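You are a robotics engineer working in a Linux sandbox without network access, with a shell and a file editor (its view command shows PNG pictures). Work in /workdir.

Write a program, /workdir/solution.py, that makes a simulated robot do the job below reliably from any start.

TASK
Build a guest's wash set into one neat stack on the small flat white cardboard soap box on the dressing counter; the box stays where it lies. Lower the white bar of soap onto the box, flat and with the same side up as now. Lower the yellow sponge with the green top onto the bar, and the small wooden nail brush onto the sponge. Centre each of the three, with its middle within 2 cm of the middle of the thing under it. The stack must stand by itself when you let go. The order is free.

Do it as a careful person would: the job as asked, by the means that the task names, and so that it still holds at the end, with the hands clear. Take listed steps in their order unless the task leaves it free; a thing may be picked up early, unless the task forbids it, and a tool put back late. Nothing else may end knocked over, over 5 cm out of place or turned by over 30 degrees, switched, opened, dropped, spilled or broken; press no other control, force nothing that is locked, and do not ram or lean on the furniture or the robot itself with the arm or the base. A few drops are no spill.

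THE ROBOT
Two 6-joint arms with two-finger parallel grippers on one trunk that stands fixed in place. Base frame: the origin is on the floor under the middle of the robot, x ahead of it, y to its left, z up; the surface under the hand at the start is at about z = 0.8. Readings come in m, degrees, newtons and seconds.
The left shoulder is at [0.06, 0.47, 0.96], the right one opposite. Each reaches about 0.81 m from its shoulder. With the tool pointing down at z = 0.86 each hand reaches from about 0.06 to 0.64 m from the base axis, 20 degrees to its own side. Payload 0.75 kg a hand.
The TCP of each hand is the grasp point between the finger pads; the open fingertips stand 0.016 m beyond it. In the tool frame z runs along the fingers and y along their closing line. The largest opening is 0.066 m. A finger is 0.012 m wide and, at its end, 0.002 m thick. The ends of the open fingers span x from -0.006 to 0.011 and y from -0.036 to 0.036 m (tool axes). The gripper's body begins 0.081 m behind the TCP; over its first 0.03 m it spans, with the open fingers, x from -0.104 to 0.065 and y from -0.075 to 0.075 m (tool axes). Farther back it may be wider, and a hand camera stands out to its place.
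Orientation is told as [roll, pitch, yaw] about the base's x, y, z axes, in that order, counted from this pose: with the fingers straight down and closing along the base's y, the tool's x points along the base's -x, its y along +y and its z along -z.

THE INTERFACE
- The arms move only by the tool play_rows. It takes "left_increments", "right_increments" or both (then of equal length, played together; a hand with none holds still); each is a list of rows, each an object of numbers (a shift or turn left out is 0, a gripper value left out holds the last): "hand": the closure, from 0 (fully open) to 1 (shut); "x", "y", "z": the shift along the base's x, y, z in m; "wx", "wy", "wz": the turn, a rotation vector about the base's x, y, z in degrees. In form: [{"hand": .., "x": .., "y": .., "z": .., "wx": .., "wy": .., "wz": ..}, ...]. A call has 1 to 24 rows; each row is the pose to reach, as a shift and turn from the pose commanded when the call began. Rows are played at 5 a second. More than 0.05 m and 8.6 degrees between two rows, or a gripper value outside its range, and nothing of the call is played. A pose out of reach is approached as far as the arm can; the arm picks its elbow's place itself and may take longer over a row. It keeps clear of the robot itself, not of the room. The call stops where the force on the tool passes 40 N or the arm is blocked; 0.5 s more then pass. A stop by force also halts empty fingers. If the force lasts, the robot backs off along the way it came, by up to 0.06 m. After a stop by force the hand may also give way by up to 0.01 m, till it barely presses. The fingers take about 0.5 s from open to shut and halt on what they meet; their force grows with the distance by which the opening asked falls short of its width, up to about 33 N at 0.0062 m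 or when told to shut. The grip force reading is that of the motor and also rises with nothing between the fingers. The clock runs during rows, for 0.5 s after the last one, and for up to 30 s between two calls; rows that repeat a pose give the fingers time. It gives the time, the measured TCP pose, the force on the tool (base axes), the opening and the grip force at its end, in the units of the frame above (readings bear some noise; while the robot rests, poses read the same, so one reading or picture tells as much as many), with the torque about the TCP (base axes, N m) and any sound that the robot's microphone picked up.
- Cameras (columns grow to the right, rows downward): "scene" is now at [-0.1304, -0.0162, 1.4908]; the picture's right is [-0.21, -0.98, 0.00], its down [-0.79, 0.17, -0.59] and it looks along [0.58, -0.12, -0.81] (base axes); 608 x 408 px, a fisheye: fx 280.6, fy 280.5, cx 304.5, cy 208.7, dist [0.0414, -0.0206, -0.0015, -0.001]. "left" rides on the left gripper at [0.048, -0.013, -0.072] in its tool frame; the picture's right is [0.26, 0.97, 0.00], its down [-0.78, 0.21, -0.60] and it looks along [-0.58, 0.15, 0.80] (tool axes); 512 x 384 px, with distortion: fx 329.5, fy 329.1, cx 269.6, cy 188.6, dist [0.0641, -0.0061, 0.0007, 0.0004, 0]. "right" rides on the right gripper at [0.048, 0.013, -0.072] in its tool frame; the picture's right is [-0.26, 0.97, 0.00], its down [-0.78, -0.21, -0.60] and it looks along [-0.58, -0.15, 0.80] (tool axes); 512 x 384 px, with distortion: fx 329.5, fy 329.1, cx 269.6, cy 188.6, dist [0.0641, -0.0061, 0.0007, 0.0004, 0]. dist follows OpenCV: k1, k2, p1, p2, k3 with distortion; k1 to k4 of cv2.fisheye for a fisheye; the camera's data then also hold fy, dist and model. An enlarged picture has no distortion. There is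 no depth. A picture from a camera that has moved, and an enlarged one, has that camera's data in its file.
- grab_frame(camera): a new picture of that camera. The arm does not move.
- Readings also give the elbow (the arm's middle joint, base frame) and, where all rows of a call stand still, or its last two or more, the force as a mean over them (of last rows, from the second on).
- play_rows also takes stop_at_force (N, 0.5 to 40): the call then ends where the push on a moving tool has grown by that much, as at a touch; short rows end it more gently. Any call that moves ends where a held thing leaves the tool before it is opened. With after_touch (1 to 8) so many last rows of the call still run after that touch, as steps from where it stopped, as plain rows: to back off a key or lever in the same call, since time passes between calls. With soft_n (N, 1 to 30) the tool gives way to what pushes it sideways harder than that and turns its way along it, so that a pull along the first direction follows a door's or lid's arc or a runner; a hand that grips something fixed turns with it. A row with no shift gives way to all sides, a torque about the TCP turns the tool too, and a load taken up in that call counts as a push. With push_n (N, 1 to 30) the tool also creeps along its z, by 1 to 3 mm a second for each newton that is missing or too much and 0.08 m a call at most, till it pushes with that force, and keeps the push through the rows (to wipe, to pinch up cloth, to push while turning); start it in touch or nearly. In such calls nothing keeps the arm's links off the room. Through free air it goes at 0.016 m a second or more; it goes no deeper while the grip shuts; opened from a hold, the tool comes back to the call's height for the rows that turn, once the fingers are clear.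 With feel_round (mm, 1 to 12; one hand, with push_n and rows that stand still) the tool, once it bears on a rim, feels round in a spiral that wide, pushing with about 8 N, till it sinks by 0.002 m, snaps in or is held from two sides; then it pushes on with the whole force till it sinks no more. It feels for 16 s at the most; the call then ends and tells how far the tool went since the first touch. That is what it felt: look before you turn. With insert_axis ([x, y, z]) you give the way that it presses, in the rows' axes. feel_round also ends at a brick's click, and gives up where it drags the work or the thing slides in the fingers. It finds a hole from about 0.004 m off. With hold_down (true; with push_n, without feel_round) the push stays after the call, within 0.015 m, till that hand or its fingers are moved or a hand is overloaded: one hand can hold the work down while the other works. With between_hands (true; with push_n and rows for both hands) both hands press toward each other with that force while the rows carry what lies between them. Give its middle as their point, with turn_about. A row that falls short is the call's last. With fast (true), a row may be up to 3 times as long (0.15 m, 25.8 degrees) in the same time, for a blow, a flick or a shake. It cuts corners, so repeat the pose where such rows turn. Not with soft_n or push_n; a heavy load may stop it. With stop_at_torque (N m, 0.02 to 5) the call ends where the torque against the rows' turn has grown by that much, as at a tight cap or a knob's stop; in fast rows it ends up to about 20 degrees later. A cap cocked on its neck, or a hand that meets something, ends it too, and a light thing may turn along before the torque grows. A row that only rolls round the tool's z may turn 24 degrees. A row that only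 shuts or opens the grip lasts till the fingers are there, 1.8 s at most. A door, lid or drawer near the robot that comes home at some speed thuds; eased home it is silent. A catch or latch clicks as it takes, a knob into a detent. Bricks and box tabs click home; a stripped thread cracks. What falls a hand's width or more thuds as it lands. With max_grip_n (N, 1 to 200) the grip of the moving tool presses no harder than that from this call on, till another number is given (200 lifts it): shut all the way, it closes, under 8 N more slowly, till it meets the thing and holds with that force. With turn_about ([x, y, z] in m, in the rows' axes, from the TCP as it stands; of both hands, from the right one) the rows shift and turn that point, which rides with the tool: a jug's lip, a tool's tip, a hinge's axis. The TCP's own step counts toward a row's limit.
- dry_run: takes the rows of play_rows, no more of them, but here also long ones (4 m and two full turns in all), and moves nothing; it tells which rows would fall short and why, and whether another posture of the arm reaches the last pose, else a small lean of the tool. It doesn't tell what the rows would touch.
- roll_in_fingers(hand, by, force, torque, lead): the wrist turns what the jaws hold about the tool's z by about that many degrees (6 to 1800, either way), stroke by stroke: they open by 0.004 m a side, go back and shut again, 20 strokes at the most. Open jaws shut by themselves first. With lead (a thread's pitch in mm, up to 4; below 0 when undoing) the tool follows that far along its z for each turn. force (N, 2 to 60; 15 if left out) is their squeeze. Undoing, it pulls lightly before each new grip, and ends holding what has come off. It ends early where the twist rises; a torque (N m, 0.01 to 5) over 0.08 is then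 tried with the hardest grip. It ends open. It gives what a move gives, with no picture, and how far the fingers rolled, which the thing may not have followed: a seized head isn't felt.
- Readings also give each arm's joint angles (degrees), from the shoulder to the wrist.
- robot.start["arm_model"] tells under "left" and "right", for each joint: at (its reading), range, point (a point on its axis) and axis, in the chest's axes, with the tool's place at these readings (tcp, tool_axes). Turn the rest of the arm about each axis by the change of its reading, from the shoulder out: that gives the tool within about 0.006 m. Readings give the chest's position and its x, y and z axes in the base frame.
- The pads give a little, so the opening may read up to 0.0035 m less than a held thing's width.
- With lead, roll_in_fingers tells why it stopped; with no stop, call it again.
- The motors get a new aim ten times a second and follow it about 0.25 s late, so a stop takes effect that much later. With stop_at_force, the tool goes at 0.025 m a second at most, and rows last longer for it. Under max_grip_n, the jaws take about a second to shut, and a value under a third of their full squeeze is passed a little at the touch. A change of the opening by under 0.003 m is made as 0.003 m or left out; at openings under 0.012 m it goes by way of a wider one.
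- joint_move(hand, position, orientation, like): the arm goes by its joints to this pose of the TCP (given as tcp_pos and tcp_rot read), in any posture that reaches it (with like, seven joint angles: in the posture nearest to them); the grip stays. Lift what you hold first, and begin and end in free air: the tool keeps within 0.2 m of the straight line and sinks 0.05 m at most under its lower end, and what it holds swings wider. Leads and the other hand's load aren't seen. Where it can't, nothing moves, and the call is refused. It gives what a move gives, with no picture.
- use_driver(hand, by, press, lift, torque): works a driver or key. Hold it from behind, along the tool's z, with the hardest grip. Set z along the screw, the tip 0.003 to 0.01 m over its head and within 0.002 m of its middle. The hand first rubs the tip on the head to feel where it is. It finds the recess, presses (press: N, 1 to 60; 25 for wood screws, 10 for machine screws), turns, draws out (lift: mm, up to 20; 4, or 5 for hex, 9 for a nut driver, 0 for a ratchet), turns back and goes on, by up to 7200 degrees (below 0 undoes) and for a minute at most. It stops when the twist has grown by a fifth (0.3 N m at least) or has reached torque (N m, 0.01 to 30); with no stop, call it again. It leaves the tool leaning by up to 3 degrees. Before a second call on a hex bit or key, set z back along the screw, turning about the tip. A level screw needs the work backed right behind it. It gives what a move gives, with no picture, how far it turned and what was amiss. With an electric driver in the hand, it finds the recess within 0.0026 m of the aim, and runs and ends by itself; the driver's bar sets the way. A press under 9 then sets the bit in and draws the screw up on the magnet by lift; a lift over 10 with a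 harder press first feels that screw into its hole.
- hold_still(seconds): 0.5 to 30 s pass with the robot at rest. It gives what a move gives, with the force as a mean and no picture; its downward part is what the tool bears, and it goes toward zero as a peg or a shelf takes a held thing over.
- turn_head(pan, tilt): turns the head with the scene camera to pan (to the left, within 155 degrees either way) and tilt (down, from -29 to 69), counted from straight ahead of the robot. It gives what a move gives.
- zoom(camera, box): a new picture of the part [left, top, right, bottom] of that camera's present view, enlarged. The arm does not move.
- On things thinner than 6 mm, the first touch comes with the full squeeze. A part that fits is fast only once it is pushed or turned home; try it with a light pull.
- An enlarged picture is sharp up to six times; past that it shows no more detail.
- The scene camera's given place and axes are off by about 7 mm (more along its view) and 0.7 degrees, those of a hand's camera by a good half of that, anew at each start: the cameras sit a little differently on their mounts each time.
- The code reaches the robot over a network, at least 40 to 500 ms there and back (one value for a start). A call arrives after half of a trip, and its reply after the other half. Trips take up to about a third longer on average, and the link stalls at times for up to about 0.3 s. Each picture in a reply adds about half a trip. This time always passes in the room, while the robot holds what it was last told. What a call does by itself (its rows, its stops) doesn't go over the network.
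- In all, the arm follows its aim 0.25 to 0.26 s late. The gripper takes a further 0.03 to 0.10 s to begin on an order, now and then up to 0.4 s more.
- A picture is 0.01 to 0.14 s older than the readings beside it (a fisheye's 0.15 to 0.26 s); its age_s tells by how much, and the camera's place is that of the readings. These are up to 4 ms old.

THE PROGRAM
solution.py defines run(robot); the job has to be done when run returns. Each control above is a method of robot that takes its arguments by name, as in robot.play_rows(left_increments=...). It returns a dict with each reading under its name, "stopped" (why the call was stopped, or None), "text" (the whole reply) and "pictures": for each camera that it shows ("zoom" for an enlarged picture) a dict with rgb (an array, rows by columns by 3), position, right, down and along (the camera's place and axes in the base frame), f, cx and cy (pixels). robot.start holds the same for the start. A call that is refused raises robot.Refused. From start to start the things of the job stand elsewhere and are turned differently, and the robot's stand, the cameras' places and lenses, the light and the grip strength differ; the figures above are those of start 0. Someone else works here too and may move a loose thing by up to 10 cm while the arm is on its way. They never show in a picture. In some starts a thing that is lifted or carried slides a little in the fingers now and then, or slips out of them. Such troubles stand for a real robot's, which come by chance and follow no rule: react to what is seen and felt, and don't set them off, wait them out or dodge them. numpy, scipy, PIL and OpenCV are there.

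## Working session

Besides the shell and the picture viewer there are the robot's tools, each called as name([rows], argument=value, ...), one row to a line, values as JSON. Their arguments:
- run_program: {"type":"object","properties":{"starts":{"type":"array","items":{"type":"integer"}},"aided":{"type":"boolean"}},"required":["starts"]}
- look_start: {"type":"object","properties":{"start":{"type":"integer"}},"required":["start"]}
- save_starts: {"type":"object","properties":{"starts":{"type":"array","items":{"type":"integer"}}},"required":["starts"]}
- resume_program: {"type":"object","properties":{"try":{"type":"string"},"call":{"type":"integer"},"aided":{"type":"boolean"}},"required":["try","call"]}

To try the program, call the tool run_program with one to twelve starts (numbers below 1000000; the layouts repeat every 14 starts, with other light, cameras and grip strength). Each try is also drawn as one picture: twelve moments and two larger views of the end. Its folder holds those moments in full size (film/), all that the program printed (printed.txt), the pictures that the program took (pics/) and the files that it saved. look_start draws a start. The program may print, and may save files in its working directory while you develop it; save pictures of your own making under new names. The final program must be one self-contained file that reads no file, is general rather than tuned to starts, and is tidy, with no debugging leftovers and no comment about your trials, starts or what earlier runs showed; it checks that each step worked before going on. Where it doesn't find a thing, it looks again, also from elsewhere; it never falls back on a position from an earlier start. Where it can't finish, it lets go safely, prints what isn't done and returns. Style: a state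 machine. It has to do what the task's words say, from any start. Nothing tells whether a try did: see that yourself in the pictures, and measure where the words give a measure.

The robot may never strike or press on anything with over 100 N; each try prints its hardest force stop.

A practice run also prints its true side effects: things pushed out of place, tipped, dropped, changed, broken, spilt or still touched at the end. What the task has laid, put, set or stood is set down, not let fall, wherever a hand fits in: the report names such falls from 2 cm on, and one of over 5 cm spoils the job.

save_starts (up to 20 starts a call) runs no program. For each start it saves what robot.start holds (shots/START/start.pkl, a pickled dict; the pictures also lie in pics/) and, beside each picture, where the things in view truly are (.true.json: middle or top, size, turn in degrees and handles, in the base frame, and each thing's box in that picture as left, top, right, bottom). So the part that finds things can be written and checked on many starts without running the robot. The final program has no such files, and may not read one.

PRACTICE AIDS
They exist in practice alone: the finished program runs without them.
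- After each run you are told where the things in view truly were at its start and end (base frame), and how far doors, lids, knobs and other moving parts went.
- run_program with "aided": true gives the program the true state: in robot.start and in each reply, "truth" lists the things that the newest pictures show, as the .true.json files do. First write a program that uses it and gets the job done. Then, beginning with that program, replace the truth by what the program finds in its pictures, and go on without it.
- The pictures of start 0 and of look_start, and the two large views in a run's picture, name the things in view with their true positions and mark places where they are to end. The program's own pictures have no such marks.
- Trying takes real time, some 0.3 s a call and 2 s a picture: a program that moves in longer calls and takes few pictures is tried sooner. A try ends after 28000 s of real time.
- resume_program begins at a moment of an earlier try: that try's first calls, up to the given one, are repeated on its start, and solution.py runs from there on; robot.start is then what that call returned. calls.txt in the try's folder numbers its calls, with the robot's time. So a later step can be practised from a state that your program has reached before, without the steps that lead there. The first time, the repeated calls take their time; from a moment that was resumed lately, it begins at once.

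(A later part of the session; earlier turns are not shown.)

```bash
cd /workdir && cat src/p3_survey.py src/p4_plan.py
```

```text
# ------------------------------------------------------------------------------------ survey

CELL = 0.0025
GRID_X = np.arange(0.2, 0.7, CELL)
GRID_Y = np.arange(-0.4, 0.5, CELL)


def from_above(view, image, z):
    """An image of a view, laid out on the level plane at z: rows along x, columns along y."""
    plane = np.stack(np.broadcast_arrays(GRID_X[:, None], GRID_Y[None, :], z), axis=-1)
    return view.sample(image, view.project(plane))


def regions(view, things):
    """The pixels in which each thing should show, given those in front of it."""
    order = sorted(things, key=lambda name: (round(things[name].z, 2), -things[name].x))
    labels = np.full((view.height, view.width), -1)
    for index, name in enumerate(order):
        labels[view.silhouette(SHAPES[name].vertices, things[name].frame) > 0] = index
    return {name: (labels == index) & (view.hidden == 0) for index, name in enumerate(order)}


def colour_match(view, name, region):
    """How well a region has a thing's colour, from 0 to 1; lettering speaks against the soap."""
    if not region.any():
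        return 0.0
    match = view.maps[SHAPES[name].colour][region].mean()
    return float(match - (inked(view, region) if name == "soap" else 0.0))


def inked(view, region):
    core = cv2.erode(region.astype(np.uint8), np.ones((int(np.sqrt(region.sum()) / 3) + 1,) * 2)) > 0
    return float(view.maps["print"][core].mean()) if core.any() else 0.0


def carried(group, origin, target):
    """A group of things after the rigid move that takes the spot origin to target."""
    rotation = turn(UP * (target.yaw - origin.yaw))
    return {name: Spot(*(rotation @ (spot.point - origin.point) + target.point),
                       wrap(spot.yaw + target.yaw - origin.yaw)) for name, spot in group.items()}


def candidates(view, group, count=3):
    """The likeliest places of a pile of things, by matching its outline all over the counter."""
    base = next(iter(group.values()))
    level = (base.z + max(spot.z + SHAPES[name].size[2] for name, spot in group.items())) / 2
    ray = base.point - view.position
    maps = {name: from_above(view, view.maps[SHAPES[name].colour] * (1 - view.hidden), level) for name in group}
    yaws = np.arange(0, 180 if len(group) == 1 else 360, 15) + base.yaw
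    scores = []
    for yaw in yaws:
        labels = np.zeros((97, 97), np.uint8)
        for index, (name, spot) in enumerate(carried(group, base, Spot(0, 0, base.z, yaw)).items(), 1):
            points = SHAPES[name].vertices @ spot.frame[0].T + spot.point
            flat = (points + np.outer(level - points[:, 2], ray / ray[2]))[:, 1::-1] / CELL + 48
            cv2.fillConvexPoly(labels, np.int32(cv2.convexHull(flat.astype(np.float32)) * 8), index, shift=3)
        score = 0
        for index, name in enumerate(group, 1):
            inside = np.float32(labels == index)
            ring = cv2.dilate(inside, np.ones((7, 7))) * (labels == 0)
            score = score + cv2.filter2D(maps[name], -1, inside - 2 * ring, borderType=cv2.BORDER_CONSTANT)
        scores.append(score / np.count_nonzero(labels))
    best, turned = np.max(scores, axis=0), np.argmax(scores, axis=0)
    for _ in range(count):
        row, column = np.unravel_index(np.argmax(best), best.shape)
        if best[row, column] < 0.25:
            return
        yield carried(group, base, Spot(GRID_X[row], GRID_Y[column], base.z, yaws[turned[row, column]]))
        cv2.circle(best, (int(column), int(row)), 16, 0, -1)


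def nudged(things, changes):
    """Things shifted and turned by three numbers each; under the sponge the soap goes with the box."""
    changes = dict(zip(things, np.reshape(changes, (-1, 3))))
    if {"box", "soap", "sponge"} <= things.keys() and things["sponge"].z > things["soap"].z:
        changes["soap"] = changes["box"]
    return {name: spot.moved(*changes[name]) for name, spot in things.items()}


def refine(view, group):
    """Fit a pile of things to a view, first as one body, then each by itself.

    White on white, the soap is told from the box only to some millimetres; less is left as it was.
    """
    def fitted(spots_of, sigmas):
        values, _, support = fit(
            view, SHAPES, lambda trial: {name: spot.frame for name, spot in spots_of(trial).items()},
            np.zeros(len(sigmas)), np.diag(np.power(sigmas, -2.0)), (8, 5, 3, 3))
        return spots_of(values), support

    base = next(iter(group.values()))
    rigid, rigid_support = fitted(lambda values: carried(group, base, base.moved(*values)), [0.01, 0.01, 10])
    free, support = fitted(lambda values: nudged(rigid, values), [0.004, 0.004, 3] * len(group))
    if list(group) == ["box", "soap"] and carried(free, free["box"], rigid["box"])["soap"].distance(rigid["soap"]) < 0.007:
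        return rigid, rigid_support
    return free, support


def likeness(view, group, support):
    """How sure it is, from 0 to 1, that a fitted pile is what the picture shows."""
    shown, top = regions(view, group), list(group)[-1]
    areas = [shown[name].sum() + 1 for name in group]
    match = np.average([colour_match(view, name, shown[name]) for name in group], weights=areas)
    blank = 1 - ramp(inked(view, shown[top]), 0.1, 0.4) if top == "box" else 0.0
    return (min(match, colour_match(view, top, shown[top])) + confirmed(support) - blank) / 2


def locate(view, group):
    """Find a pile of things (bottom first) on the counter; None where nothing fits."""
    guesses = list(candidates(view, group))
    for guess in guesses[:1]:
        upper = [name for name in ("sponge", "brush") if name in guess and len(guess) > 1]
        alone = {name: found[name] for name in upper for found in candidates(view, {name: guess[name]}, 1)}
        guesses += [{**guess, **alone}] if alone else []
    best, best_likeness = None, 0.65
    for guess in guesses:
        found, support = refine(view, guess)
        if likeness(view, found, support) > best_likeness:
            best, best_likeness = found, likeness(view, found, support)
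    return best


def rests_on(spot, name, below):
    """Whether a spot's middle is over the top of the named thing at the spot below."""
    local = (spot.point - below.point) @ below.frame[0]
    return bool(np.all(np.abs(local[:2]) < np.array(SHAPES[name].size[:2]) / 2))


def with_loose(view, things):
    """Known things, together with those of the rest that show on the counter beside them."""
    view, things = copy(view), dict(things)
    for name in LAYERS:
        if name not in things:
            view.hidden = view.hidden | np.any(list(regions(view, things).values()), axis=0)
            loose = locate(view, {name: Spot(0.42, 0.0, COUNTER_Z, 0.0)})
            if loose and not rests_on(loose[name], "box", things["box"]):
                things.update(loose)
    return things


def without_colours(view, names):
    """The view with all that has the colour of the named things counted as hidden."""
    view = copy(view)
    for name in names:
        patches = cv2.morphologyEx(np.uint8(view.maps[SHAPES[name].colour] > 0.5), cv2.MORPH_OPEN, np.ones((5, 5)))
        view.hidden = view.hidden | patches
    return view


def interpret(view, pile):
    """Where the four things are, given that the stack may be the expected pile or a lower part of it."""
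    best, best_area = {}, 0.0
    for height in range(len(pile), 0, -1):
        stack = locate(without_colours(view, LAYERS[max(height, 2):]), {name: pile[name] for name in LAYERS[:height]})
        if stack is None or not all(rests_on(stack[upper], lower, stack[lower])
                                    for lower, upper in zip(LAYERS, LAYERS[1:height])):
            continue
        things = with_loose(view, stack)
        area = sum(region.sum() * (2 * colour_match(view, name, region) - 1)
                   for name, region in regions(view, things).items())
        if (len(things), area) > (len(best), best_area):
            best, best_area = things, area
    return best


def distance_to(cells):
    return cv2.distanceTransform(np.uint8(~cells), cv2.DIST_L2, 5) * CELL


def clutter_and_edge(view, things):
    """For each cell of the grid, the distance to other belongings and to the counter's front edge."""
    covered = np.any(list(regions(view, things).values()), axis=0)
    covered = cv2.dilate(from_above(view, np.float32(covered), COUNTER_Z), np.ones((13, 13))) > 0
    bare = from_above(view, view.maps["counter"] * (view.maps["print"] < 0.9), COUNTER_Z) > 0.5
    edge = GRID_X[front_edge(from_above(view, view.tones[2], COUNTER_Z), things)]
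    inland = np.broadcast_to(GRID_X[:, None] - edge, bare.shape)
    return distance_to(~bare & ~covered & (inland > 0.02)), inland


def front_edge(light, things):
    """The grid row of the counter's front edge: the farthest long line before the nearest thing."""
    steps = np.abs(gaussian_filter1d(light, 1, axis=0, order=1))
    lines = np.median(maximum_filter1d(steps, 5, axis=0)[:, np.abs(GRID_Y) < 0.25], axis=1)
    lines[GRID_X > min(spot.x for spot in things.values())] = 0
    return int(np.flatnonzero(lines >= min(0.02, lines.max()))[-1])


# ---------------------------------------------------------------------------------- planning

SHOULDERS = {"left": np.array([0.06, 0.47, 0.96]), "right": np.array([0.06, -0.47, 0.96])}
ARM_LENGTH = 0.606
WRIST_LENGTH = 0.2
FINGERTIP = 0.016
FULL_OPENING = 0.066
CLUTTER_TOP = COUNTER_Z + 0.08
HOVER = 0.085
MOVE_COST = 3.0


@dataclass(frozen=True)
class Grip:
    """A way of taking a thing: where the hand goes in its frame, and what the fingers do there."""
    heading: float
    lean: float
    offset: tuple
    tips: float
    opening: float
    force: float
    widths: tuple
    cost: float

    @property
    def frame(self):
        height = self.tips + FINGERTIP * np.cos(np.radians(self.lean))
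        return attitude(self.heading, self.lean), np.array([*self.offset, height])


# The sponge is as wide as the fingers open, so it is taken gently by a corner.
LEAN_COSTS = {0: 0.5, 10: 0.15, 20: 0.0, 28: 0.1, 35: 0.3}
GRIPS = {
    "soap": [Grip(0, lean, (0, 0), 0.009, FULL_OPENING, 200, (0.049, 0.059), cost)
             for lean, cost in LEAN_COSTS.items()],
    "sponge": [Grip(45 * sign, lean, (0.0375, 0.0225 * sign), 0.005, FULL_OPENING, 4, (0.022, 0.052), cost)
               for sign in (1, -1) for lean, cost in ((12, 0.0), (19, 0.7))],
    "brush": [Grip(0, lean, (0, 0), 0.013, 0.048, 200, (0.03, 0.04), cost) for lean, cost in LEAN_COSTS.items()]}


def finger(sign, opening, length):
    """Vertices of the outer part of a finger, in the tool's frame."""
    return np.array([[x, sign * (opening / 2 + y), FINGERTIP - back] for back in (0.0, length)
                     for x in (-0.0014 - 0.33 * back, 0.0085 + 0.22 * back)
                     for y in (0.078 * back, 0.002 + 0.38 * back)])


def hand_points(opening):
    """Points on the outside of the fingers and the gripper's body, in the tool's frame."""
    fingers = [finger(sign, opening, length)[[5, 7]] for sign in (1, -1) for length in np.arange(0, 0.08, 0.014)]
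    body = [*product((-0.035, 0.035), np.linspace(-0.075, 0.075, 7), [-0.075]),
            *product([0.067], (-0.025, 0.0, 0.025), [-0.068]),
            *product((-0.07, -0.104), (-0.04, 0.0, 0.04), (-0.1, -0.14))]
    return np.vstack([*fingers, body])


def posture(side, axes, point):
    """The shoulder's distance to the wrist, the wrist's heading from it, and its bend and twist."""
    offset = point - WRIST_LENGTH * axes[..., 2] - SHOULDERS[side]
    stretch = np.linalg.norm(offset, axis=-1)
    heading = np.arctan2(offset[..., 1], offset[..., 0])
    pitch = np.arcsin(offset[..., 2] / stretch) - np.arccos(np.minimum(stretch / ARM_LENGTH, 1))
    forearm = np.stack([np.cos(heading) * np.cos(pitch), np.sin(heading) * np.cos(pitch), np.sin(pitch)], axis=-1)
    x, y, z = np.einsum("...i,...ij->j...", forearm, axes)
    return stretch, np.degrees(heading), np.degrees(np.arccos(z)), np.degrees(np.arctan2(y, -x))


def look_up(grid, points):
    rows = np.clip(np.rint((points[..., 0] - GRID_X[0]) / CELL).astype(int), 0, len(GRID_X) - 1)
    columns = np.clip(np.rint((points[..., 1] - GRID_Y[0]) / CELL).astype(int), 0, len(GRID_Y) - 1)
    return grid[rows, columns]


@dataclass(frozen=True)
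class Obstacle:
    """Something upright: each grid cell's distance to its footprint, and its top."""
    distance: np.ndarray
    top: float

    def clearance(self, points):
        return np.hypot(look_up(self.distance, points), np.maximum(points[..., 2] - self.top, 0)).min(axis=-1)


def obstacles_of(things, without=None):
    obstacles = []
    for name in things.keys() - {without}:
        spot, size = things[name], np.array(SHAPES[name].size)
        cells = np.stack(np.broadcast_arrays(GRID_X[:, None] - spot.x, GRID_Y[None, :] - spot.y), axis=-1)
        outside = np.abs(cells @ spot.frame[0][:2, :2]) - size[:2] / 2
        obstacles.append(Obstacle(np.linalg.norm(np.maximum(outside, 0), axis=-1), spot.z + size[2]))
    return obstacles


def next_spot(pile):
    """Where the next thing belongs on a pile: over the top one's middle, in line with it.

    The sponge rocks on the soap's domed top, so the brush goes over the soap's ridge to balance it.
    """
    name, spot = list(pile.items())[-1]
    if name == "sponge":
        across = pile["soap"].frame[0][:, 1]
        spot = spot.moved(*across[:2] * np.clip((pile["soap"].point - spot.point) @ across, -0.008, 0.008))
    return replace(spot, z=spot.z + SHAPES[name].size[2])


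def grown(pile, name):
    """The pile as it will be when it is the named thing's turn."""
    pile = dict(pile)
    for layer in LAYERS[len(pile):LAYERS.index(name)]:
        pile[layer] = next_spot(pile)
    return pile


@dataclass(frozen=True)
class Move:
    """One arm takes a thing from one spot to another."""
    name: str
    side: str
    grip: Grip
    source: Spot
    target: Spot


class Planner:
    """Rates ways of moving the things by the strain on the arms and the room around the hands."""

    def __init__(self, clutter, inland):
        self.clutter, self.inland = Obstacle(clutter, CLUTTER_TOP), inland
        self.failures = Counter()

    def shun(self, move):
        self.failures[move.grip, move.side] += 1

    def hold_costs(self, name, spots, obstacles):
        """The cost of each grip with each arm (rows) at each of the spots (columns)."""
        rotations = Rotation.from_rotvec([UP * spot.yaw for spot in spots], degrees=True).as_matrix()
        points, costs = np.array([spot.point for spot in spots]), []
        for grip in GRIPS[name]:
            axes, tcp = rotations @ grip.frame[0], rotations @ grip.frame[1] + points
            hand = hand_points(grip.opening) @ axes.transpose(0, 2, 1) + tcp[:, None]
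            room = np.min([obstacle.clearance(hand) for obstacle in obstacles], axis=0)
            crowding = 2 * ramp(room, 0.03, 0.01) ** 2 + 20 * ramp(room, 0.01, 0.0) ** 2
            crowding += 2 * ramp(self.clutter.clearance(hand), 0.015, 0.0)
            for side in SHOULDERS:
                stretch, _, bend, twist = posture(side, axes, tcp + UP * HOVER)
                strain = (ramp(stretch, 0.555, 0.585) ** 2 + 60 * ramp(stretch, 0.585, 0.615) ** 2
                          + 60 * ramp(np.abs(twist), 150, 185) ** 2 + 60 * ramp(bend, 112, 135) ** 2)
                costs.append(crowding + strain + grip.cost + 0.3 * self.failures[grip, side] ** 2)
        return np.array(costs)

    def best_holds(self, name, spots, obstacles):
        """As hold_costs for the better way round of each spot, and the turn that makes it so."""
        both = [self.hold_costs(name, [spot.moved(0, 0, flip) for spot in spots], obstacles) for flip in (0, 180)]
        return np.min(both, axis=0), 180 * np.argmin(both, axis=0)

    def free_spots(self, name, obstacles):
        """Spots on the bare counter where a thing could be set down, each with its cost."""
        free = np.min([self.inland, self.clutter.distance, *(other.distance for other in obstacles)], axis=0)
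        spots = [Spot(GRID_X[row], GRID_Y[column], COUNTER_Z, yaw)
                 for row, column in product(range(32, 140, 6), range(60, 300, 6)) if free[row, column] > 0.03
                 for yaw in range(0, 180, 15)]
        length, width, _ = SHAPES[name].size
        rim = np.array(list(product(np.linspace(-length, length, 5) / 2, (-width / 2, 0, width / 2), [0.0])))
        room = look_up(free, np.array([rim @ spot.frame[0].T + spot.point for spot in spots])).min(axis=1)
        costs = 2 * ramp(room, 0.045, 0.015) ** 2 + 10 * ramp(room, 0.018, 0.008)
        return [spot for spot, space in zip(spots, room) if space > 0.008], costs[room > 0.008]

    def ways(self, name, things, pile):
        """The cheapest way onto the pile directly and by way of free spots, each as (cost, first move)."""
        source, pile = things[name], grown(pile, name)
        later = obstacles_of({**things, **pile}, name)
        skews = np.arange(-90, 90, 10)
        goals = [next_spot(pile).moved(0, 0, skew) for skew in skews]
        spots, spot_costs = self.free_spots(name, later + obstacles_of(things, name))
        take, take_flip = self.best_holds(name, [source], obstacles_of(things, name))
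        put, put_flip = self.best_holds(name, goals, later)
        rest, rest_flip = self.best_holds(name, spots, later + obstacles_of(things, name))
        put = put + np.sqrt(np.abs(skews)) * 1.5
        onward = spot_costs + MOVE_COST + (rest + put.min(axis=1, keepdims=True)).min(axis=0)
        second_rest = (rest + onward).min(axis=1, keepdims=True)
        onward = np.minimum(onward, spot_costs + MOVE_COST + (rest + second_rest).min(axis=0))
        for ends, costs, flips in ((goals, take + put, put_flip), (spots, take + rest + onward, rest_flip)):
            hold, end = np.unravel_index(np.argmin(costs), costs.shape)
            grip, side = list(product(GRIPS[name], SHOULDERS))[hold]
            yield costs[hold, end], Move(name, side, grip, source.moved(0, 0, take_flip[hold, 0]),
                                         ends[end].moved(0, 0, flips[hold, end]))

    def aside(self, name, things, pile):
        """The best move of a thing to a free spot."""
        return list(self.ways(name, things, pile))[1][1]

    def take_cost(self, name, things):
        return self.best_holds(name, [things[name]], obstacles_of(things, name))[0].min()

    def burden(self, things, pile):
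        """How hard the loose things will be to take, each at its turn."""
        return sum(self.take_cost(name, {**things, **grown(pile, name)}) for name in things if name not in pile)

    def next_move(self, things, pile):
        """The next layer's move, unless a later one lies in its way or too near the growing stack."""
        relief = {name: self.burden(things, pile) - self.take_cost(name, things)
                  - self.burden({other: spot for other, spot in things.items() if other != name}, pile)
                  for name in LAYERS[len(pile) + 1:]}
        if relief and max(relief.values()) > MOVE_COST:
            return self.aside(max(relief, key=relief.get), things, pile)
        return min(self.ways(LAYERS[len(pile)], things, pile), key=lambda way: way[0])[1]
```

```bash
cd /workdir && cat src/p5_arm.py
```

```text
# -------------------------------------------------------------------------------------- arms

class Trouble(Exception):
    """A step did not go as it should."""


class Rig:
    """The robot with its latest readings and the pose that each arm was last told."""

    def __init__(self, robot):
        self.robot, self.readings = robot, dict(robot.start)
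        self.commands = {side: self.pose(side) for side in SHOULDERS}

    def pose(self, side):
        return attitude(*self.readings[f"{side}_tcp_rot"][::-1]), np.array(self.readings[f"{side}_tcp_pos"])

    def call(self, control, **arguments):
        try:
            reply = getattr(self.robot, control)(**arguments)
        except self.robot.Refused as refusal:
            raise Trouble(f"{control} was refused: {refusal}") from refusal
        self.readings.update(reply)
        if reply.get("stopped"):
            self.commands = {side: self.pose(side) for side in SHOULDERS}
            raise Trouble(f"a move was stopped: {reply['stopped']}")
        for side in SHOULDERS:
            if f"{side} hand out of reach" in reply["text"]:
                self.commands[side] = self.pose(side)
                raise Trouble(f"the {side} hand fell short")
        return reply

    def picture(self, control, **arguments):
        return next(iter(self.call(control, **arguments)["pictures"].values()))


class Arm:
    """One arm's moves and its hand camera."""

    def __init__(self, rig, side):
        self.rig, self.side = rig, side
        self.camera_offset = np.zeros(3)
        self.counter = None
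        self.tilt, self.tilt_spread = np.zeros(2), 3.5

    @property
    def pose(self):
        return self.rig.pose(self.side)

    @property
    def command(self):
        return self.rig.commands[self.side]

    @property
    def opening(self):
        return self.rig.readings[f"{self.side}_gripper_width"]

    def play(self, poses, opening=None, **options):
        for first in range(0, len(poses), 18):
            batch, (axes, point) = poses[first:first + 18], self.command
            rows = [dict(zip(("x", "y", "z", "wx", "wy", "wz"),
                             map(float, [*(pose[1] - point), *turn_vector(pose[0] @ axes.T)]))) for pose in batch]
            if opening is not None:
                rows[0]["hand"] = closure(opening)
            self.rig.call("play_rows", **{f"{self.side}_increments": rows}, **options)
            self.rig.commands[self.side] = batch[-1]

    def set_opening(self, opening, force=200):
        self.play([self.command] * 4, opening, max_grip_n=force)

    def let_go(self, opening):
        """Open little by little, so that nothing springs out of the fingers."""
        steps = np.arange(opening, self.opening, -0.004)[::-1]
        self.rig.call("play_rows", **{f"{self.side}_increments": [
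            {"hand": closure(step)} for step in [*steps, opening, opening]]})

    def glide(self, goal, pace=0.012):
        """A short straight move of the command, at so many m a row."""
        self.play(straight(self.command, goal, pace) + [goal])

    def creep(self, goal, climb, stuck=False):
        """A small exact move: the shoulder alone climbs, and the wrist alone points the hand at the goal.

        The elbow rests and the shoulder keeps one direction, so their friction does not bend the path.
        A shoulder that has just reversed may be stuck, and is then not counted on to follow.
        """
        shoulder = SHOULDERS[self.side]
        radius = (self.pose[1] - shoulder) * [1, 1, 0]
        rotation = turn(np.degrees(np.cross(radius, UP) * climb / (radius @ radius)))
        tilt = rotation, shoulder - rotation @ shoulder
        axes, point = self.pose if stuck else compose(tilt, self.pose)
        along = axes[:, 2]
        aim = along[:2] + np.clip((goal[1] - point)[:2], -0.008, 0.008) / WRIST_LENGTH
        swivel = np.degrees(np.cross(along, np.append(aim, -np.sqrt(1 - aim @ aim))))
        swivel += along * np.clip((turn_vector(goal[0] @ axes.T) - swivel)[2] / along[2], -4, 4)
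        axes, point = compose(tilt, self.command)
        wrist, axes = point - WRIST_LENGTH * axes[:, 2], turn(swivel) @ axes
        self.glide((axes, wrist + WRIST_LENGTH * axes[:, 2]), 0.006)

    def rise(self, height):
        """Straight up from where the hand is."""
        start = self.pose
        for _ in range(14):
            risen = self.pose[1][2] - start[1][2]
            if risen > height:
                break
            self.creep(start, 0.008 if risen < 0.012 else 0.012, stuck=risen < 0.002)

    def travel(self, goal, obstacles, load=None):
        """A long move that passes over the obstacles with the hand and with the points of its load."""
        points = hand_points(self.opening) if load is None else np.vstack([hand_points(self.opening), load])
        poses = self.swing(self.command, goal)
        floors = []
        for axes, point in poses:
            body = points @ axes.T + point
            floors.append(point[2] + max(np.max(
                obstacle.top + 0.06 - body[:, 2], initial=-1.0, where=look_up(obstacle.distance, body) < 0.04)
                for obstacle in obstacles))
        floors = np.minimum(np.maximum.accumulate(floors), np.maximum.accumulate(floors[::-1])[::-1])
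        floors = maximum_filter1d(floors, 3)
        rows = [self.command]
        for pose in [raised(pose, max(0.0, floor - pose[1][2])) for pose, floor in zip(poses, floors)]:
            rows += straight(rows[-1], pose, 0.025)
        self.play(rows[1:] + rows[-1:])

    def swing(self, start, goal):
        """Poses between two, the wrist going straight and turning the way that its stop allows."""
        ends = []
        for axes, point in (start, goal):
            heading, angles = posture(self.side, axes, point)[1], angles_of(axes)
            angles[0] = heading + wrap(angles[0] - heading)
            ends.append(np.array([*(point - WRIST_LENGTH * axes[:, 2])[:2], point[2], *angles]))
        change = ends[1] - ends[0]
        length = np.linalg.norm(change[:3]) + 0.1 * np.radians(abs(change[3]))
        poses = []
        for state in np.linspace(*ends, int(max(length / 0.022, np.linalg.norm(change[3:]) / 7.5)) + 2):
            axes = attitude(*state[3:])
            poses.append((axes, state[:3] + WRIST_LENGTH * axes[:, 2] * [1, 1, 0]))
        return poses

    def park(self, obstacles):
        """Go to the side, out of the head camera's sight, with the wrist's twist much as it is."""
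        heading = posture(self.side, *self.command)[1]
        twist = np.clip(wrap(angles_of(self.command[0])[0] - heading), -150, 150)
        point = np.array([0.30, 0.9 * SHOULDERS[self.side][1], 1.04])
        self.travel((attitude(posture(self.side, attitude(0), point)[1] + twist), point), obstacles)

    def anchor(self):
        """Tell the arm its commanded pose outright, so that later shifts count from a known one."""
        axes, point = self.command
        self.rig.call("joint_move", hand=self.side, position=point.tolist(),
                      orientation=angles_of(axes)[::-1].tolist(),
                      like=list(self.rig.readings[f"{self.side}_joint angles"]))

    def calibrate(self):
        """Find where the hand camera sits on its mount from the open fingers in its picture."""
        view = View(self.rig.picture("grab_frame", camera=self.side))
        axes, point = self.pose
        fingers = {sign: Shape((), "dark", finger(sign, self.opening, 0.035)) for sign in (1, -1)}
        offset, _, support = fit(view, fingers, lambda shift: dict.fromkeys(fingers, (axes, point + axes @ shift)),
                                 np.zeros(3), np.eye(3) / 0.004 ** 2, (30, 20, 12, 6, 3, 3))
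        found = min(share.confirmed for share in support.values()) > 0.45
        if found:
            self.camera_offset = offset
        return found

    def look(self):
        picture = self.rig.picture("grab_frame", camera=self.side)
        view = View(picture, -self.pose[0] @ self.camera_offset, self.counter)
        for sign in (1, -1):
            view.hidden |= cv2.dilate(view.silhouette(finger(sign, self.opening, 0.068), self.pose), np.ones((7, 7)))
        if self.counter is None:
            self.counter = view.counter
        return view


def closure(opening):
    return float(np.clip(1 - opening / FULL_OPENING, 0, 1))


def straight(start, goal, pace):
    """Evenly spaced poses after start, up to goal."""
    shift, twist = goal[1] - start[1], turn_vector(goal[0] @ start[0].T)
    count = int(max(np.linalg.norm(shift) / pace, np.linalg.norm(twist) / 8)) + 1
    return [(turn(twist * share) @ start[0], start[1] + shift * share) for share in np.arange(1, count + 1) / count]


def peeking(pose, point):
    """A pose, swivelled about the wrist if need be so that a point is well within the camera's picture."""
    axes, wrist = pose[0], pose[1] - WRIST_LENGTH * pose[0][:, 2]
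    x, _, z = (point - wrist) @ axes
    axes = axes @ turn([0, max(0.0, np.degrees(np.arctan2(x, z)) + 9), 0])
    return axes, wrist + WRIST_LENGTH * axes[:, 2]


def motion(values, centre):
    """The frame that turns about a centre by values[3:6] degrees and shifts by values[:3]."""
    rotation = turn(values[3:6])
    return rotation, centre + values[:3] - rotation @ centre


class Sighting:
    """Follows a pile in the hand camera, and so learns how far the hand is from where it reads.

    The top of the pile is the reference. All other things have some play, and help to tell the tilt.
    """

    def __init__(self, arm, pile, things):
        self.arm, self.names, self.things = arm, list(pile), {**things, **pile}
        self.error = np.array([0, 0, 0, *arm.tilt, 0])
        self.covariance = np.diag(np.square([0.02, 0.02, 0.008, arm.tilt_spread, arm.tilt_spread, 5]))
        self.drift = np.array([0.002, 0.002, 0.002, 0.7, 0.7, 0.7])
        self.pile = None

    def true(self, pose):
        return turn(self.error[3:]) @ pose[0], pose[1] + self.error[:3]

    def reading(self, pose):
        return turn(self.error[3:]).T @ pose[0], pose[1] - self.error[:3]

    def find(self):
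        view, top = self.arm.look(), self.names[-1]
        offsets = [self.things[top].point - guess[top].point for guess in candidates(view, {top: self.things[top]})]
        results = []
        for offset in offsets:
            if np.linalg.norm(offset) < 0.05:
                values, covariance, pile, support = self._fit(view, [*offset, *self.error[3:]], (24, 24, 14, 8))
                sureness = likeness(view.shifted(motion(values, self.arm.pose[1])), pile, support)
                results.append((sureness, values, covariance, pile))
        sureness, *state = max(results, key=lambda result: result[0], default=(0.0,))
        if sureness < 0.65:
            raise Trouble(f"the {top} is not where it was")
        self.error, self.covariance, self.pile = state

    def follow(self):
        self.covariance = self.covariance + np.diag(self.drift ** 2)
        values, covariance, pile, support = self._fit(self.arm.look(), self.error, (14, 8))
        if confirmed(support) < 0.5:
            raise Trouble(f"the {self.names[-1]} has moved")
        self.error, self.covariance, self.pile = values, covariance, pile

    def fix_tilt(self):
        """Keep the tilt from here on: close up, rounded outlines would only lead it astray."""
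        self.arm.tilt, self.arm.tilt_spread = self.error[3:5], 1.8
        self.drift[3:5] = 0.0
        self.covariance = np.linalg.inv(np.linalg.inv(self.covariance) + np.diag([0, 0, 0, 400, 400, 0]))

    def _fit(self, view, start, spans):
        centre = self.arm.pose[1]
        play = np.ravel([[1e-5, 1e-5, 0.01] if name == self.names[-1] else [0.004, 0.004, 3] for name in self.things])

        def frames_of(values):
            back = inverse(motion(values, centre))
            return {name: compose(back, spot.frame) for name, spot in nudged(self.things, values[6:]).items()}

        information = block_diag(np.linalg.inv(self.covariance), np.diag(play ** -2.0))
        mean = np.append(self.error, 0 * play)
        values = fit(view, SHAPES, frames_of, mean, information, spans, np.append(start, 0 * play))[0]
        if self.names == ["box", "soap"]:
            frame = frames_of(values)["soap"]
            offset = lettering(view, frame)
            if offset is not None:
                values[:3] -= frame[0] @ offset
        values, posterior, support = fit(view, SHAPES, frames_of, mean, information, (5, 3, 3), values)
        spots = nudged(self.things, values[6:])
        return (values[:6], np.linalg.inv(posterior)[:6, :6],
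                {name: spots[name] for name in self.names}, {name: support[name] for name in self.names})
```

```bash
cd /workdir && cat src/p6_job.py debug.py
```

```text
# ------------------------------------------------------------------------------ state machine

HEAD_VIEWS = ((4, 48, (185, 130, 425, 290)), (-12, 52, (140, 90, 470, 310)), (22, 52, (140, 90, 470, 310)))
HAND_VIEWS = (("left", 0.31, 0.26), ("left", 0.31, 0.1), ("right", 0.31, -0.08))
CENTRED = 0.014
MOST_TROUBLES = 12
MOST_MOVES = 30


class State(Enum):
    PREPARE = auto()
    SURVEY = auto()
    SEARCH = auto()
    PLAN = auto()
    AIM = auto()
    APPROACH = auto()
    GRASP = auto()
    CARRY = auto()
    LOWER = auto()
    RELEASE = auto()
    RETREAT = auto()
    RECOVER = auto()
    GIVE_UP = auto()
    DONE = auto()


class Job:
    """Each state is a method that does one step, checks it and names the next state."""

    def __init__(self, robot):
        self.rig = Rig(robot)
        self.arms = {side: Arm(self.rig, side) for side in SHOULDERS}
        self.arm = self.arms["left"]
        self.things, self.pile = {}, {"box": Spot(0.45, 0.1, COUNTER_Z, 0.0)}
        self.planner = self.move = self.sighting = self.aimed = self.held = None
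        self.moves = self.troubles = self.attempts = 0

    def run(self):
        state = State.PREPARE
        while state is not State.DONE:
            try:
                state = getattr(self, state.name.lower())()
            except Trouble as trouble:
                print(f"{state.name}: {trouble}")
                self.troubles += 1
                state = State.RECOVER if self.troubles < 2 * MOST_TROUBLES else State.GIVE_UP

    # What the states share.

    def obstacles(self, without=None):
        if self.planner is None:
            return [Obstacle(np.zeros((len(GRID_X), len(GRID_Y))), COUNTER_Z + 0.1)]
        return [self.planner.clutter, *obstacles_of(self.things, without)]

    def head_view(self, pan, tilt, box):
        self.rig.call("turn_head", pan=pan, tilt=tilt)
        return View(self.rig.picture("zoom", camera="scene", box=list(box)))

    def hand_view(self, side, x, y):
        self.arm = self.arms[side]
        self.arm.travel((attitude(0, 10), np.array([x, y, 1.02])), self.obstacles())
        view = self.arm.look()
        self.arm.park(self.obstacles())
        return view

    def take_in(self, view):
        """Add what a view shows to the known things; true once all four are known."""
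        self.things = with_loose(view, self.things) if self.things else interpret(view, self.pile)
        if self.things and self.planner is None:
            self.planner = Planner(*clutter_and_edge(view, self.things))
        return len(self.things) == len(LAYERS)

    def settle_over(self, pile, goal, height):
        """Find a pile from above and come down to a height over a goal pose on it."""
        arm, sighting = self.arm, Sighting(self.arm, pile, self.things)
        middle = list(pile.values())[-1].point + UP * 0.02
        high = peeking(raised(goal, height + 0.035), middle)
        arm.travel(high, self.obstacles())
        sighting.find()
        for pose in (high, peeking(raised(goal, height), middle)):
            arm.glide(sighting.reading(pose))
            sighting.follow()
        sighting.fix_tilt()
        arm.glide(sighting.reading(raised(goal, height)))
        sighting.follow()
        return sighting

    def holding(self):
        return self.held is not None and self.move.grip.widths[0] < self.arm.opening < self.move.grip.widths[1]

    def check_hold(self):
        if not self.holding():
            raise Trouble(f"the {self.move.name} is not in the fingers")

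    def release_pose(self):
        return (self.aimed or self.sighting).reading(compose(self.move.target.frame, inverse(self.held)))

    # The states.

    def prepare(self):
        """Take both hands out of the head camera's sight and measure their cameras' mounts."""
        for arm in self.arms.values():
            self.arm = arm
            arm.park(self.obstacles())
            arm.anchor()
            for _ in range(2):
                if arm.calibrate():
                    break
                arm.glide((arm.command[0], arm.command[1] + [0.05, 0, 0]), 0.025)
        return State.SURVEY

    def survey(self):
        self.things = {}
        return State.PLAN if self.take_in(self.head_view(*HEAD_VIEWS[0])) else State.SEARCH

    def search(self):
        """Look for what is missing with the head turned, then from above with the hands' cameras."""
        views = chain(starmap(self.head_view, HEAD_VIEWS), starmap(self.hand_view, HAND_VIEWS))
        return State.PLAN if any(self.take_in(view) for view in views) else State.GIVE_UP

    def plan(self):
        """Judge the stack as it stands, and choose the next move."""
        self.pile = {name: self.things[name] for name in LAYERS if name == "box" or self.things[name].z > COUNTER_Z}
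        stacked = list(self.pile)
        centred = all(self.pile[upper].distance(self.pile[lower]) < CENTRED
                      for lower, upper in zip(stacked, stacked[1:]))
        if centred and len(stacked) == len(LAYERS):
            print("The stack stands.")
            return State.DONE
        self.moves += 1
        if self.moves > MOST_MOVES or self.troubles > MOST_TROUBLES:
            return State.GIVE_UP
        if centred:
            self.move = self.planner.next_move(self.things, self.pile)
        else:
            self.move = self.planner.aside(stacked[-1], self.things, {name: self.pile[name] for name in stacked[:-1]})
        self.arm, self.aimed, self.attempts = self.arms[self.move.side], None, 0
        return State.AIM if self.move.target.z > COUNTER_Z else State.APPROACH

    def aim(self):
        """Measure the stack with the empty hand, from the posture in which it will set the thing down."""
        move, arm = self.move, self.arm
        goal = compose(move.target.frame, move.grip.frame)
        self.aimed = self.settle_over(self.pile, goal, 0.03)
        pose = self.aimed.reading(goal)
        arm.creep(pose, min(0.0, pose[1][2] + 0.016 - arm.pose[1][2]))
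        self.aimed.follow()
        arm.rise(0.02)
        return State.APPROACH

    def approach(self):
        """Come down around the thing, steered by the hand camera."""
        move, arm = self.move, self.arm
        goal = compose(move.source.frame, move.grip.frame)
        arm.set_opening(move.grip.opening)
        pile = self.pile if move.name in self.pile else {move.name: self.things[move.name]}
        self.sighting = sighting = self.settle_over(pile, goal, 0.05)
        for height in (0.038, 0.028, 0.017, 0.007, 0.0):
            for _ in range(5):
                pose = sighting.reading(goal)
                arm.creep(pose, min(0.0, pose[1][2] + height - arm.pose[1][2]))
                sighting.follow()
                along, across, above = (sighting.true(arm.pose)[1] - goal[1]) @ turn(UP * angles_of(goal[0])[0])
                if abs(across) < 0.002 and abs(along) < 0.003 and above < height + 0.003:
                    break
            else:
                raise Trouble(f"the hand does not settle over the {move.name}")
        return State.GRASP

    def grasp(self):
        """Close the fingers, which centres the thing between them, and lift it."""
        move, arm = self.move, self.arm
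        axes, point = compose(inverse(self.sighting.true(arm.pose)), move.source.frame)
        self.held = axes, point - (axes @ move.grip.frame[1] + point) * [0, 1, 0]
        arm.set_opening(0.0, move.grip.force)
        self.check_hold()
        arm.rise(0.015)
        self.check_hold()
        return State.CARRY

    def carry(self):
        move, arm = self.move, self.arm
        if move.target.z > COUNTER_Z:
            self.pile[move.name] = move.target
        load = SHAPES[move.name].vertices[::3] @ self.held[0].T + self.held[1]
        arm.travel(raised(self.release_pose(), 0.048), self.obstacles(move.name), load)
        self.check_hold()
        return State.LOWER

    def lower(self):
        """Come down in small steps until the hand stays behind its command: the thing is borne.

        The sponge gives too much for that to show, and neither it nor what lies on it is pressed.
        """
        arm, move, goal = self.arm, self.move, self.release_pose()
        arm.glide(raised(goal, 0.028))
        for height in (0.018, 0.01, 0.01, 0.01):
            arm.creep(goal, min(0.0, goal[1][2] + height - arm.pose[1][2]))
            if height == 0.01 and np.linalg.norm((arm.pose[1] - goal[1])[:2]) < 0.001:
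                break
        soft = move.name == "sponge" or move.target.z > COUNTER_Z + 0.05
        floor = goal[1][2] - (0.014 if not soft else 0.001 if self.aimed else 0.004)
        lag, pressed = arm.pose[1][2] - arm.command[1][2], 0.0
        while pressed < 0.006 and arm.pose[1][2] > floor:
            arm.creep(goal if pressed < 0.003 else arm.pose, -0.002, stuck=pressed >= 0.002)
            pressed = arm.pose[1][2] - arm.command[1][2] - lag
        self.check_hold()
        if pressed < 0.006 and not soft:
            raise Trouble(f"nothing bears the {move.name}")
        if pressed > 0.004:
            arm.creep(arm.pose, pressed - 0.002, stuck=True)
        return State.RELEASE

    def release(self):
        move, arm = self.move, self.arm
        arm.let_go(move.grip.opening)
        self.held = None
        self.things[move.name] = move.target
        if arm.opening < move.grip.opening - 0.004:
            raise Trouble("the fingers do not open")
        arm.rise(0.035)
        return State.RETREAT

    def retreat(self):
        self.arm.park(self.obstacles())
        return State.SURVEY

    def recover(self):
        """Try again with what is still held, else take it back; with an empty hand, start afresh."""
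        arm, move = self.arm, self.move
        if move is not None:
            self.planner.shun(move)
        if self.holding():
            self.attempts += 1
            if self.attempts > 1:
                self.move, self.aimed = replace(move, target=move.source), None
            arm.rise(0.015)
            return State.CARRY
        if self.held is not None:
            self.held = None
            arm.set_opening(move.grip.opening)
        arm.rise(0.035)
        return State.RETREAT if self.planner else State.PREPARE

    def give_up(self):
        undone = [name for name in LAYERS[1:] if name not in self.things or self.things[name].z <= COUNTER_Z]
        print("Not done:", ", ".join(undone) or "centring")
        return State.DONE


def run(robot):
    Job(robot).run()


# DEBUG
import pickle, sys, traceback
np.set_printoptions(suppress=True, linewidth=200, precision=1)
_N = {'soap box': 'box', 'bar of soap': 'soap', 'sponge': 'sponge', 'nail brush': 'brush'}
_T, _LOG, _F, _C = {}, [], [], []
_print = print
def print(*a): _F.append(' '.join(map(str, a)))
def _truth(rep):
    t = rep.get('truth') or []
    if isinstance(t, dict): t = t.get('things', sum([v.get('things', []) if isinstance(v, dict) else v for v in t.values() if not isinstance(v, float)], []))
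    for o in t:
        if o['name'] in _N:
            if 'corners' in o:
                c = np.array(o['corners']); _C[:] = [c]
                d = min([a - b for i, a in enumerate(c) for b in c[:i]], key=lambda d: abs(np.linalg.norm(d) - 0.09))
                yaw = np.degrees(np.arctan2(d[1], d[0])); tilt = f"+{(o['top_z'] - o['centre'][2]) * 1e3 - 16:.0f}"
            else: yaw, tilt = o['yaw'], o.get('tilt')
            _T[_N[o['name']]] = (np.array(o['centre']), yaw, tilt)
def _tt(): return ' '.join(f"{n}({c[0]*1e3:.0f},{c[1]*1e3:.0f},{c[2]*1e3:.0f},y{y:.0f},t{t})" for n, (c, y, t) in _T.items())
_call = Rig.call
def call(self, control, **kw):
    self.n = getattr(self, 'n', 0) + 1
    try: return _call(self, control, **kw)
    finally:
        _truth(self.readings)
        _LOG.append(('call', self.n, control, kw, {k: v for k, v in self.readings.items() if k not in ('pictures', 'truth', 'arm_model')}, dict(self.commands), dict(_T)))
Rig.call = call
_look = Arm.look
def look(self):
    v = _look(self); self.seen = v
    return v
Arm.look = look
def _snap(arm):
    v = arm.seen; pic = dict(v.picture); pic['rgb'] = cv2.imencode('.png', pic['rgb'])[1]
    return dict(n=arm.rig.n, pic=pic, side=arm.side, pose=arm.pose, opening=arm.opening, offset=arm.camera_offset, counter=arm.counter, truth=dict(_T))
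def _sp(g): return {n: (s.x, s.y, s.z, s.yaw) for n, s in g.items()}
_fit0 = Sighting._fit
def _fit1(self, *a):
    r = _fit0(self, *a); self.sure.append(round(float(confirmed(r[3])), 2)); self.last = r; return r
Sighting._fit = _fit1
def _sight(name):
    f = getattr(Sighting, name)
    def g(self):
        before = (self.error.copy(), self.covariance.copy(), self.drift.copy(), name); self.sure = []
        try: return f(self)
        finally:
            _LOG.append(('sight', _snap(self.arm), _sp(self.pile or {n: self.things[n] for n in self.names}), _sp(self.things), before, self.error.copy(), self.sure))
            print('   #%d' % self.arm.rig.n, self.names[-1], self.sure, 't', self.error[:3] * 1e3, 'w', self.error[3:], 'z', round(self.arm.pose[1][2] * 1e3))
    setattr(Sighting, name, g)
_sight('find'); _sight('follow')
_cal = Arm.calibrate
def _cal1(self):
    r = _cal(self); print('   cal', self.side, r, self.camera_offset * 1e3); return r
Arm.calibrate = _cal1
def _inhand(job, tag, look=True):
    arm, n = job.arm, job.move.name
    if look: arm.look(); _LOG.append(('pic', _snap(arm), n, job.held, tag))
    if n in _T: print('   hand', tag, '#%d' % arm.rig.n, ((_T[n][0] - arm.pose[1]) @ arm.pose[0] - job.r0) * 1e3, 'yaw', round(wrap(_T[n][1] - angles_of(arm.pose[0])[0] - job.y0, 180)), 'tilt', _T[n][2], 'w', arm.opening)
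_interpret = interpret
def interpret(view, pile, *a):
    r = _interpret(view, pile, *a); pic = dict(view.picture); pic['rgb'] = cv2.imencode('.png', pic['rgb'])[1]
    _LOG.append(('survey', pic, _sp(pile), _sp(r), dict(_T)))
    print('   seen', ' '.join(f"{n}({s.x*1e3:.0f},{s.y*1e3:.0f},{s.z*1e3:.0f},y{s.yaw:.0f})" for n, s in r.items()), '| true', _tt())
    return r
def _rel():
    out = []
    for lo, up in zip(LAYERS, LAYERS[1:]):
        if lo in _T and up in _T and _T[up][0][2] > _T[lo][0][2] + 0.015:
            d = (_T[up][0] - _T[lo][0]) @ turn(UP * _T['soap'][1]) * 1e3
            out.append(f"{up}({d[0]:.0f},{d[1]:.0f},{d[2]:.0f},y{wrap(_T[up][1] - _T[lo][1], 180):.0f},t{_T[up][2]})")
    return ' '.join(out)
def _wrap(name):
    f = getattr(Job, name)
    def g(self):
        print(' ' + name.upper(), '#%d' % getattr(self.rig, 'n', 0), 't', self.rig.readings['clock'])
        if name == 'grasp' and self.move.name in _T:
            c = _T[self.move.name]; self.r0 = (c[0] - self.arm.pose[1]) @ self.arm.pose[0]; self.y0 = c[1] - angles_of(self.arm.pose[0])[0]
        if name == 'release':
            g_ = self.release_pose(); print('   at', (self.arm.pose[1] - g_[1]) * 1e3, angles_of(self.arm.pose[0]) - angles_of(g_[0])); _inhand(self, 'down', False); print('   before', _rel())
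        r = f(self)
        if name in ('grasp', 'carry'): _inhand(self, name, PICS)
        if name == 'survey': print('   stack', _rel())
        if name == 'plan' and r is not State.DONE and self.move:
            m = self.move; print(' MOVE', m.name, m.side, m.grip.heading, m.grip.lean, *[f"({s.x*1e3:.0f},{s.y*1e3:.0f},{s.z*1e3:.0f},y{s.yaw:.0f})" for s in (m.source, m.target)])
        return r
    setattr(Job, name, g)
PICS = True
for _s in State:
    if hasattr(Job, _s.name.lower()): _wrap(_s.name.lower())
VERBOSE = False
_run = run
def run(robot):
    _truth(robot.start)
    try: _run(robot)
    except Exception: _F.append(traceback.format_exc()); _print(traceback.format_exc()[-200:])
    open('log.txt', 'w').write('\n'.join(_F) + '\n'); pickle.dump(_LOG, open('log.pkl', 'wb'))
    _print('\n'.join(l[:160] for l in _F if not l.startswith((' ', 'Traceback'))), _rel())
```

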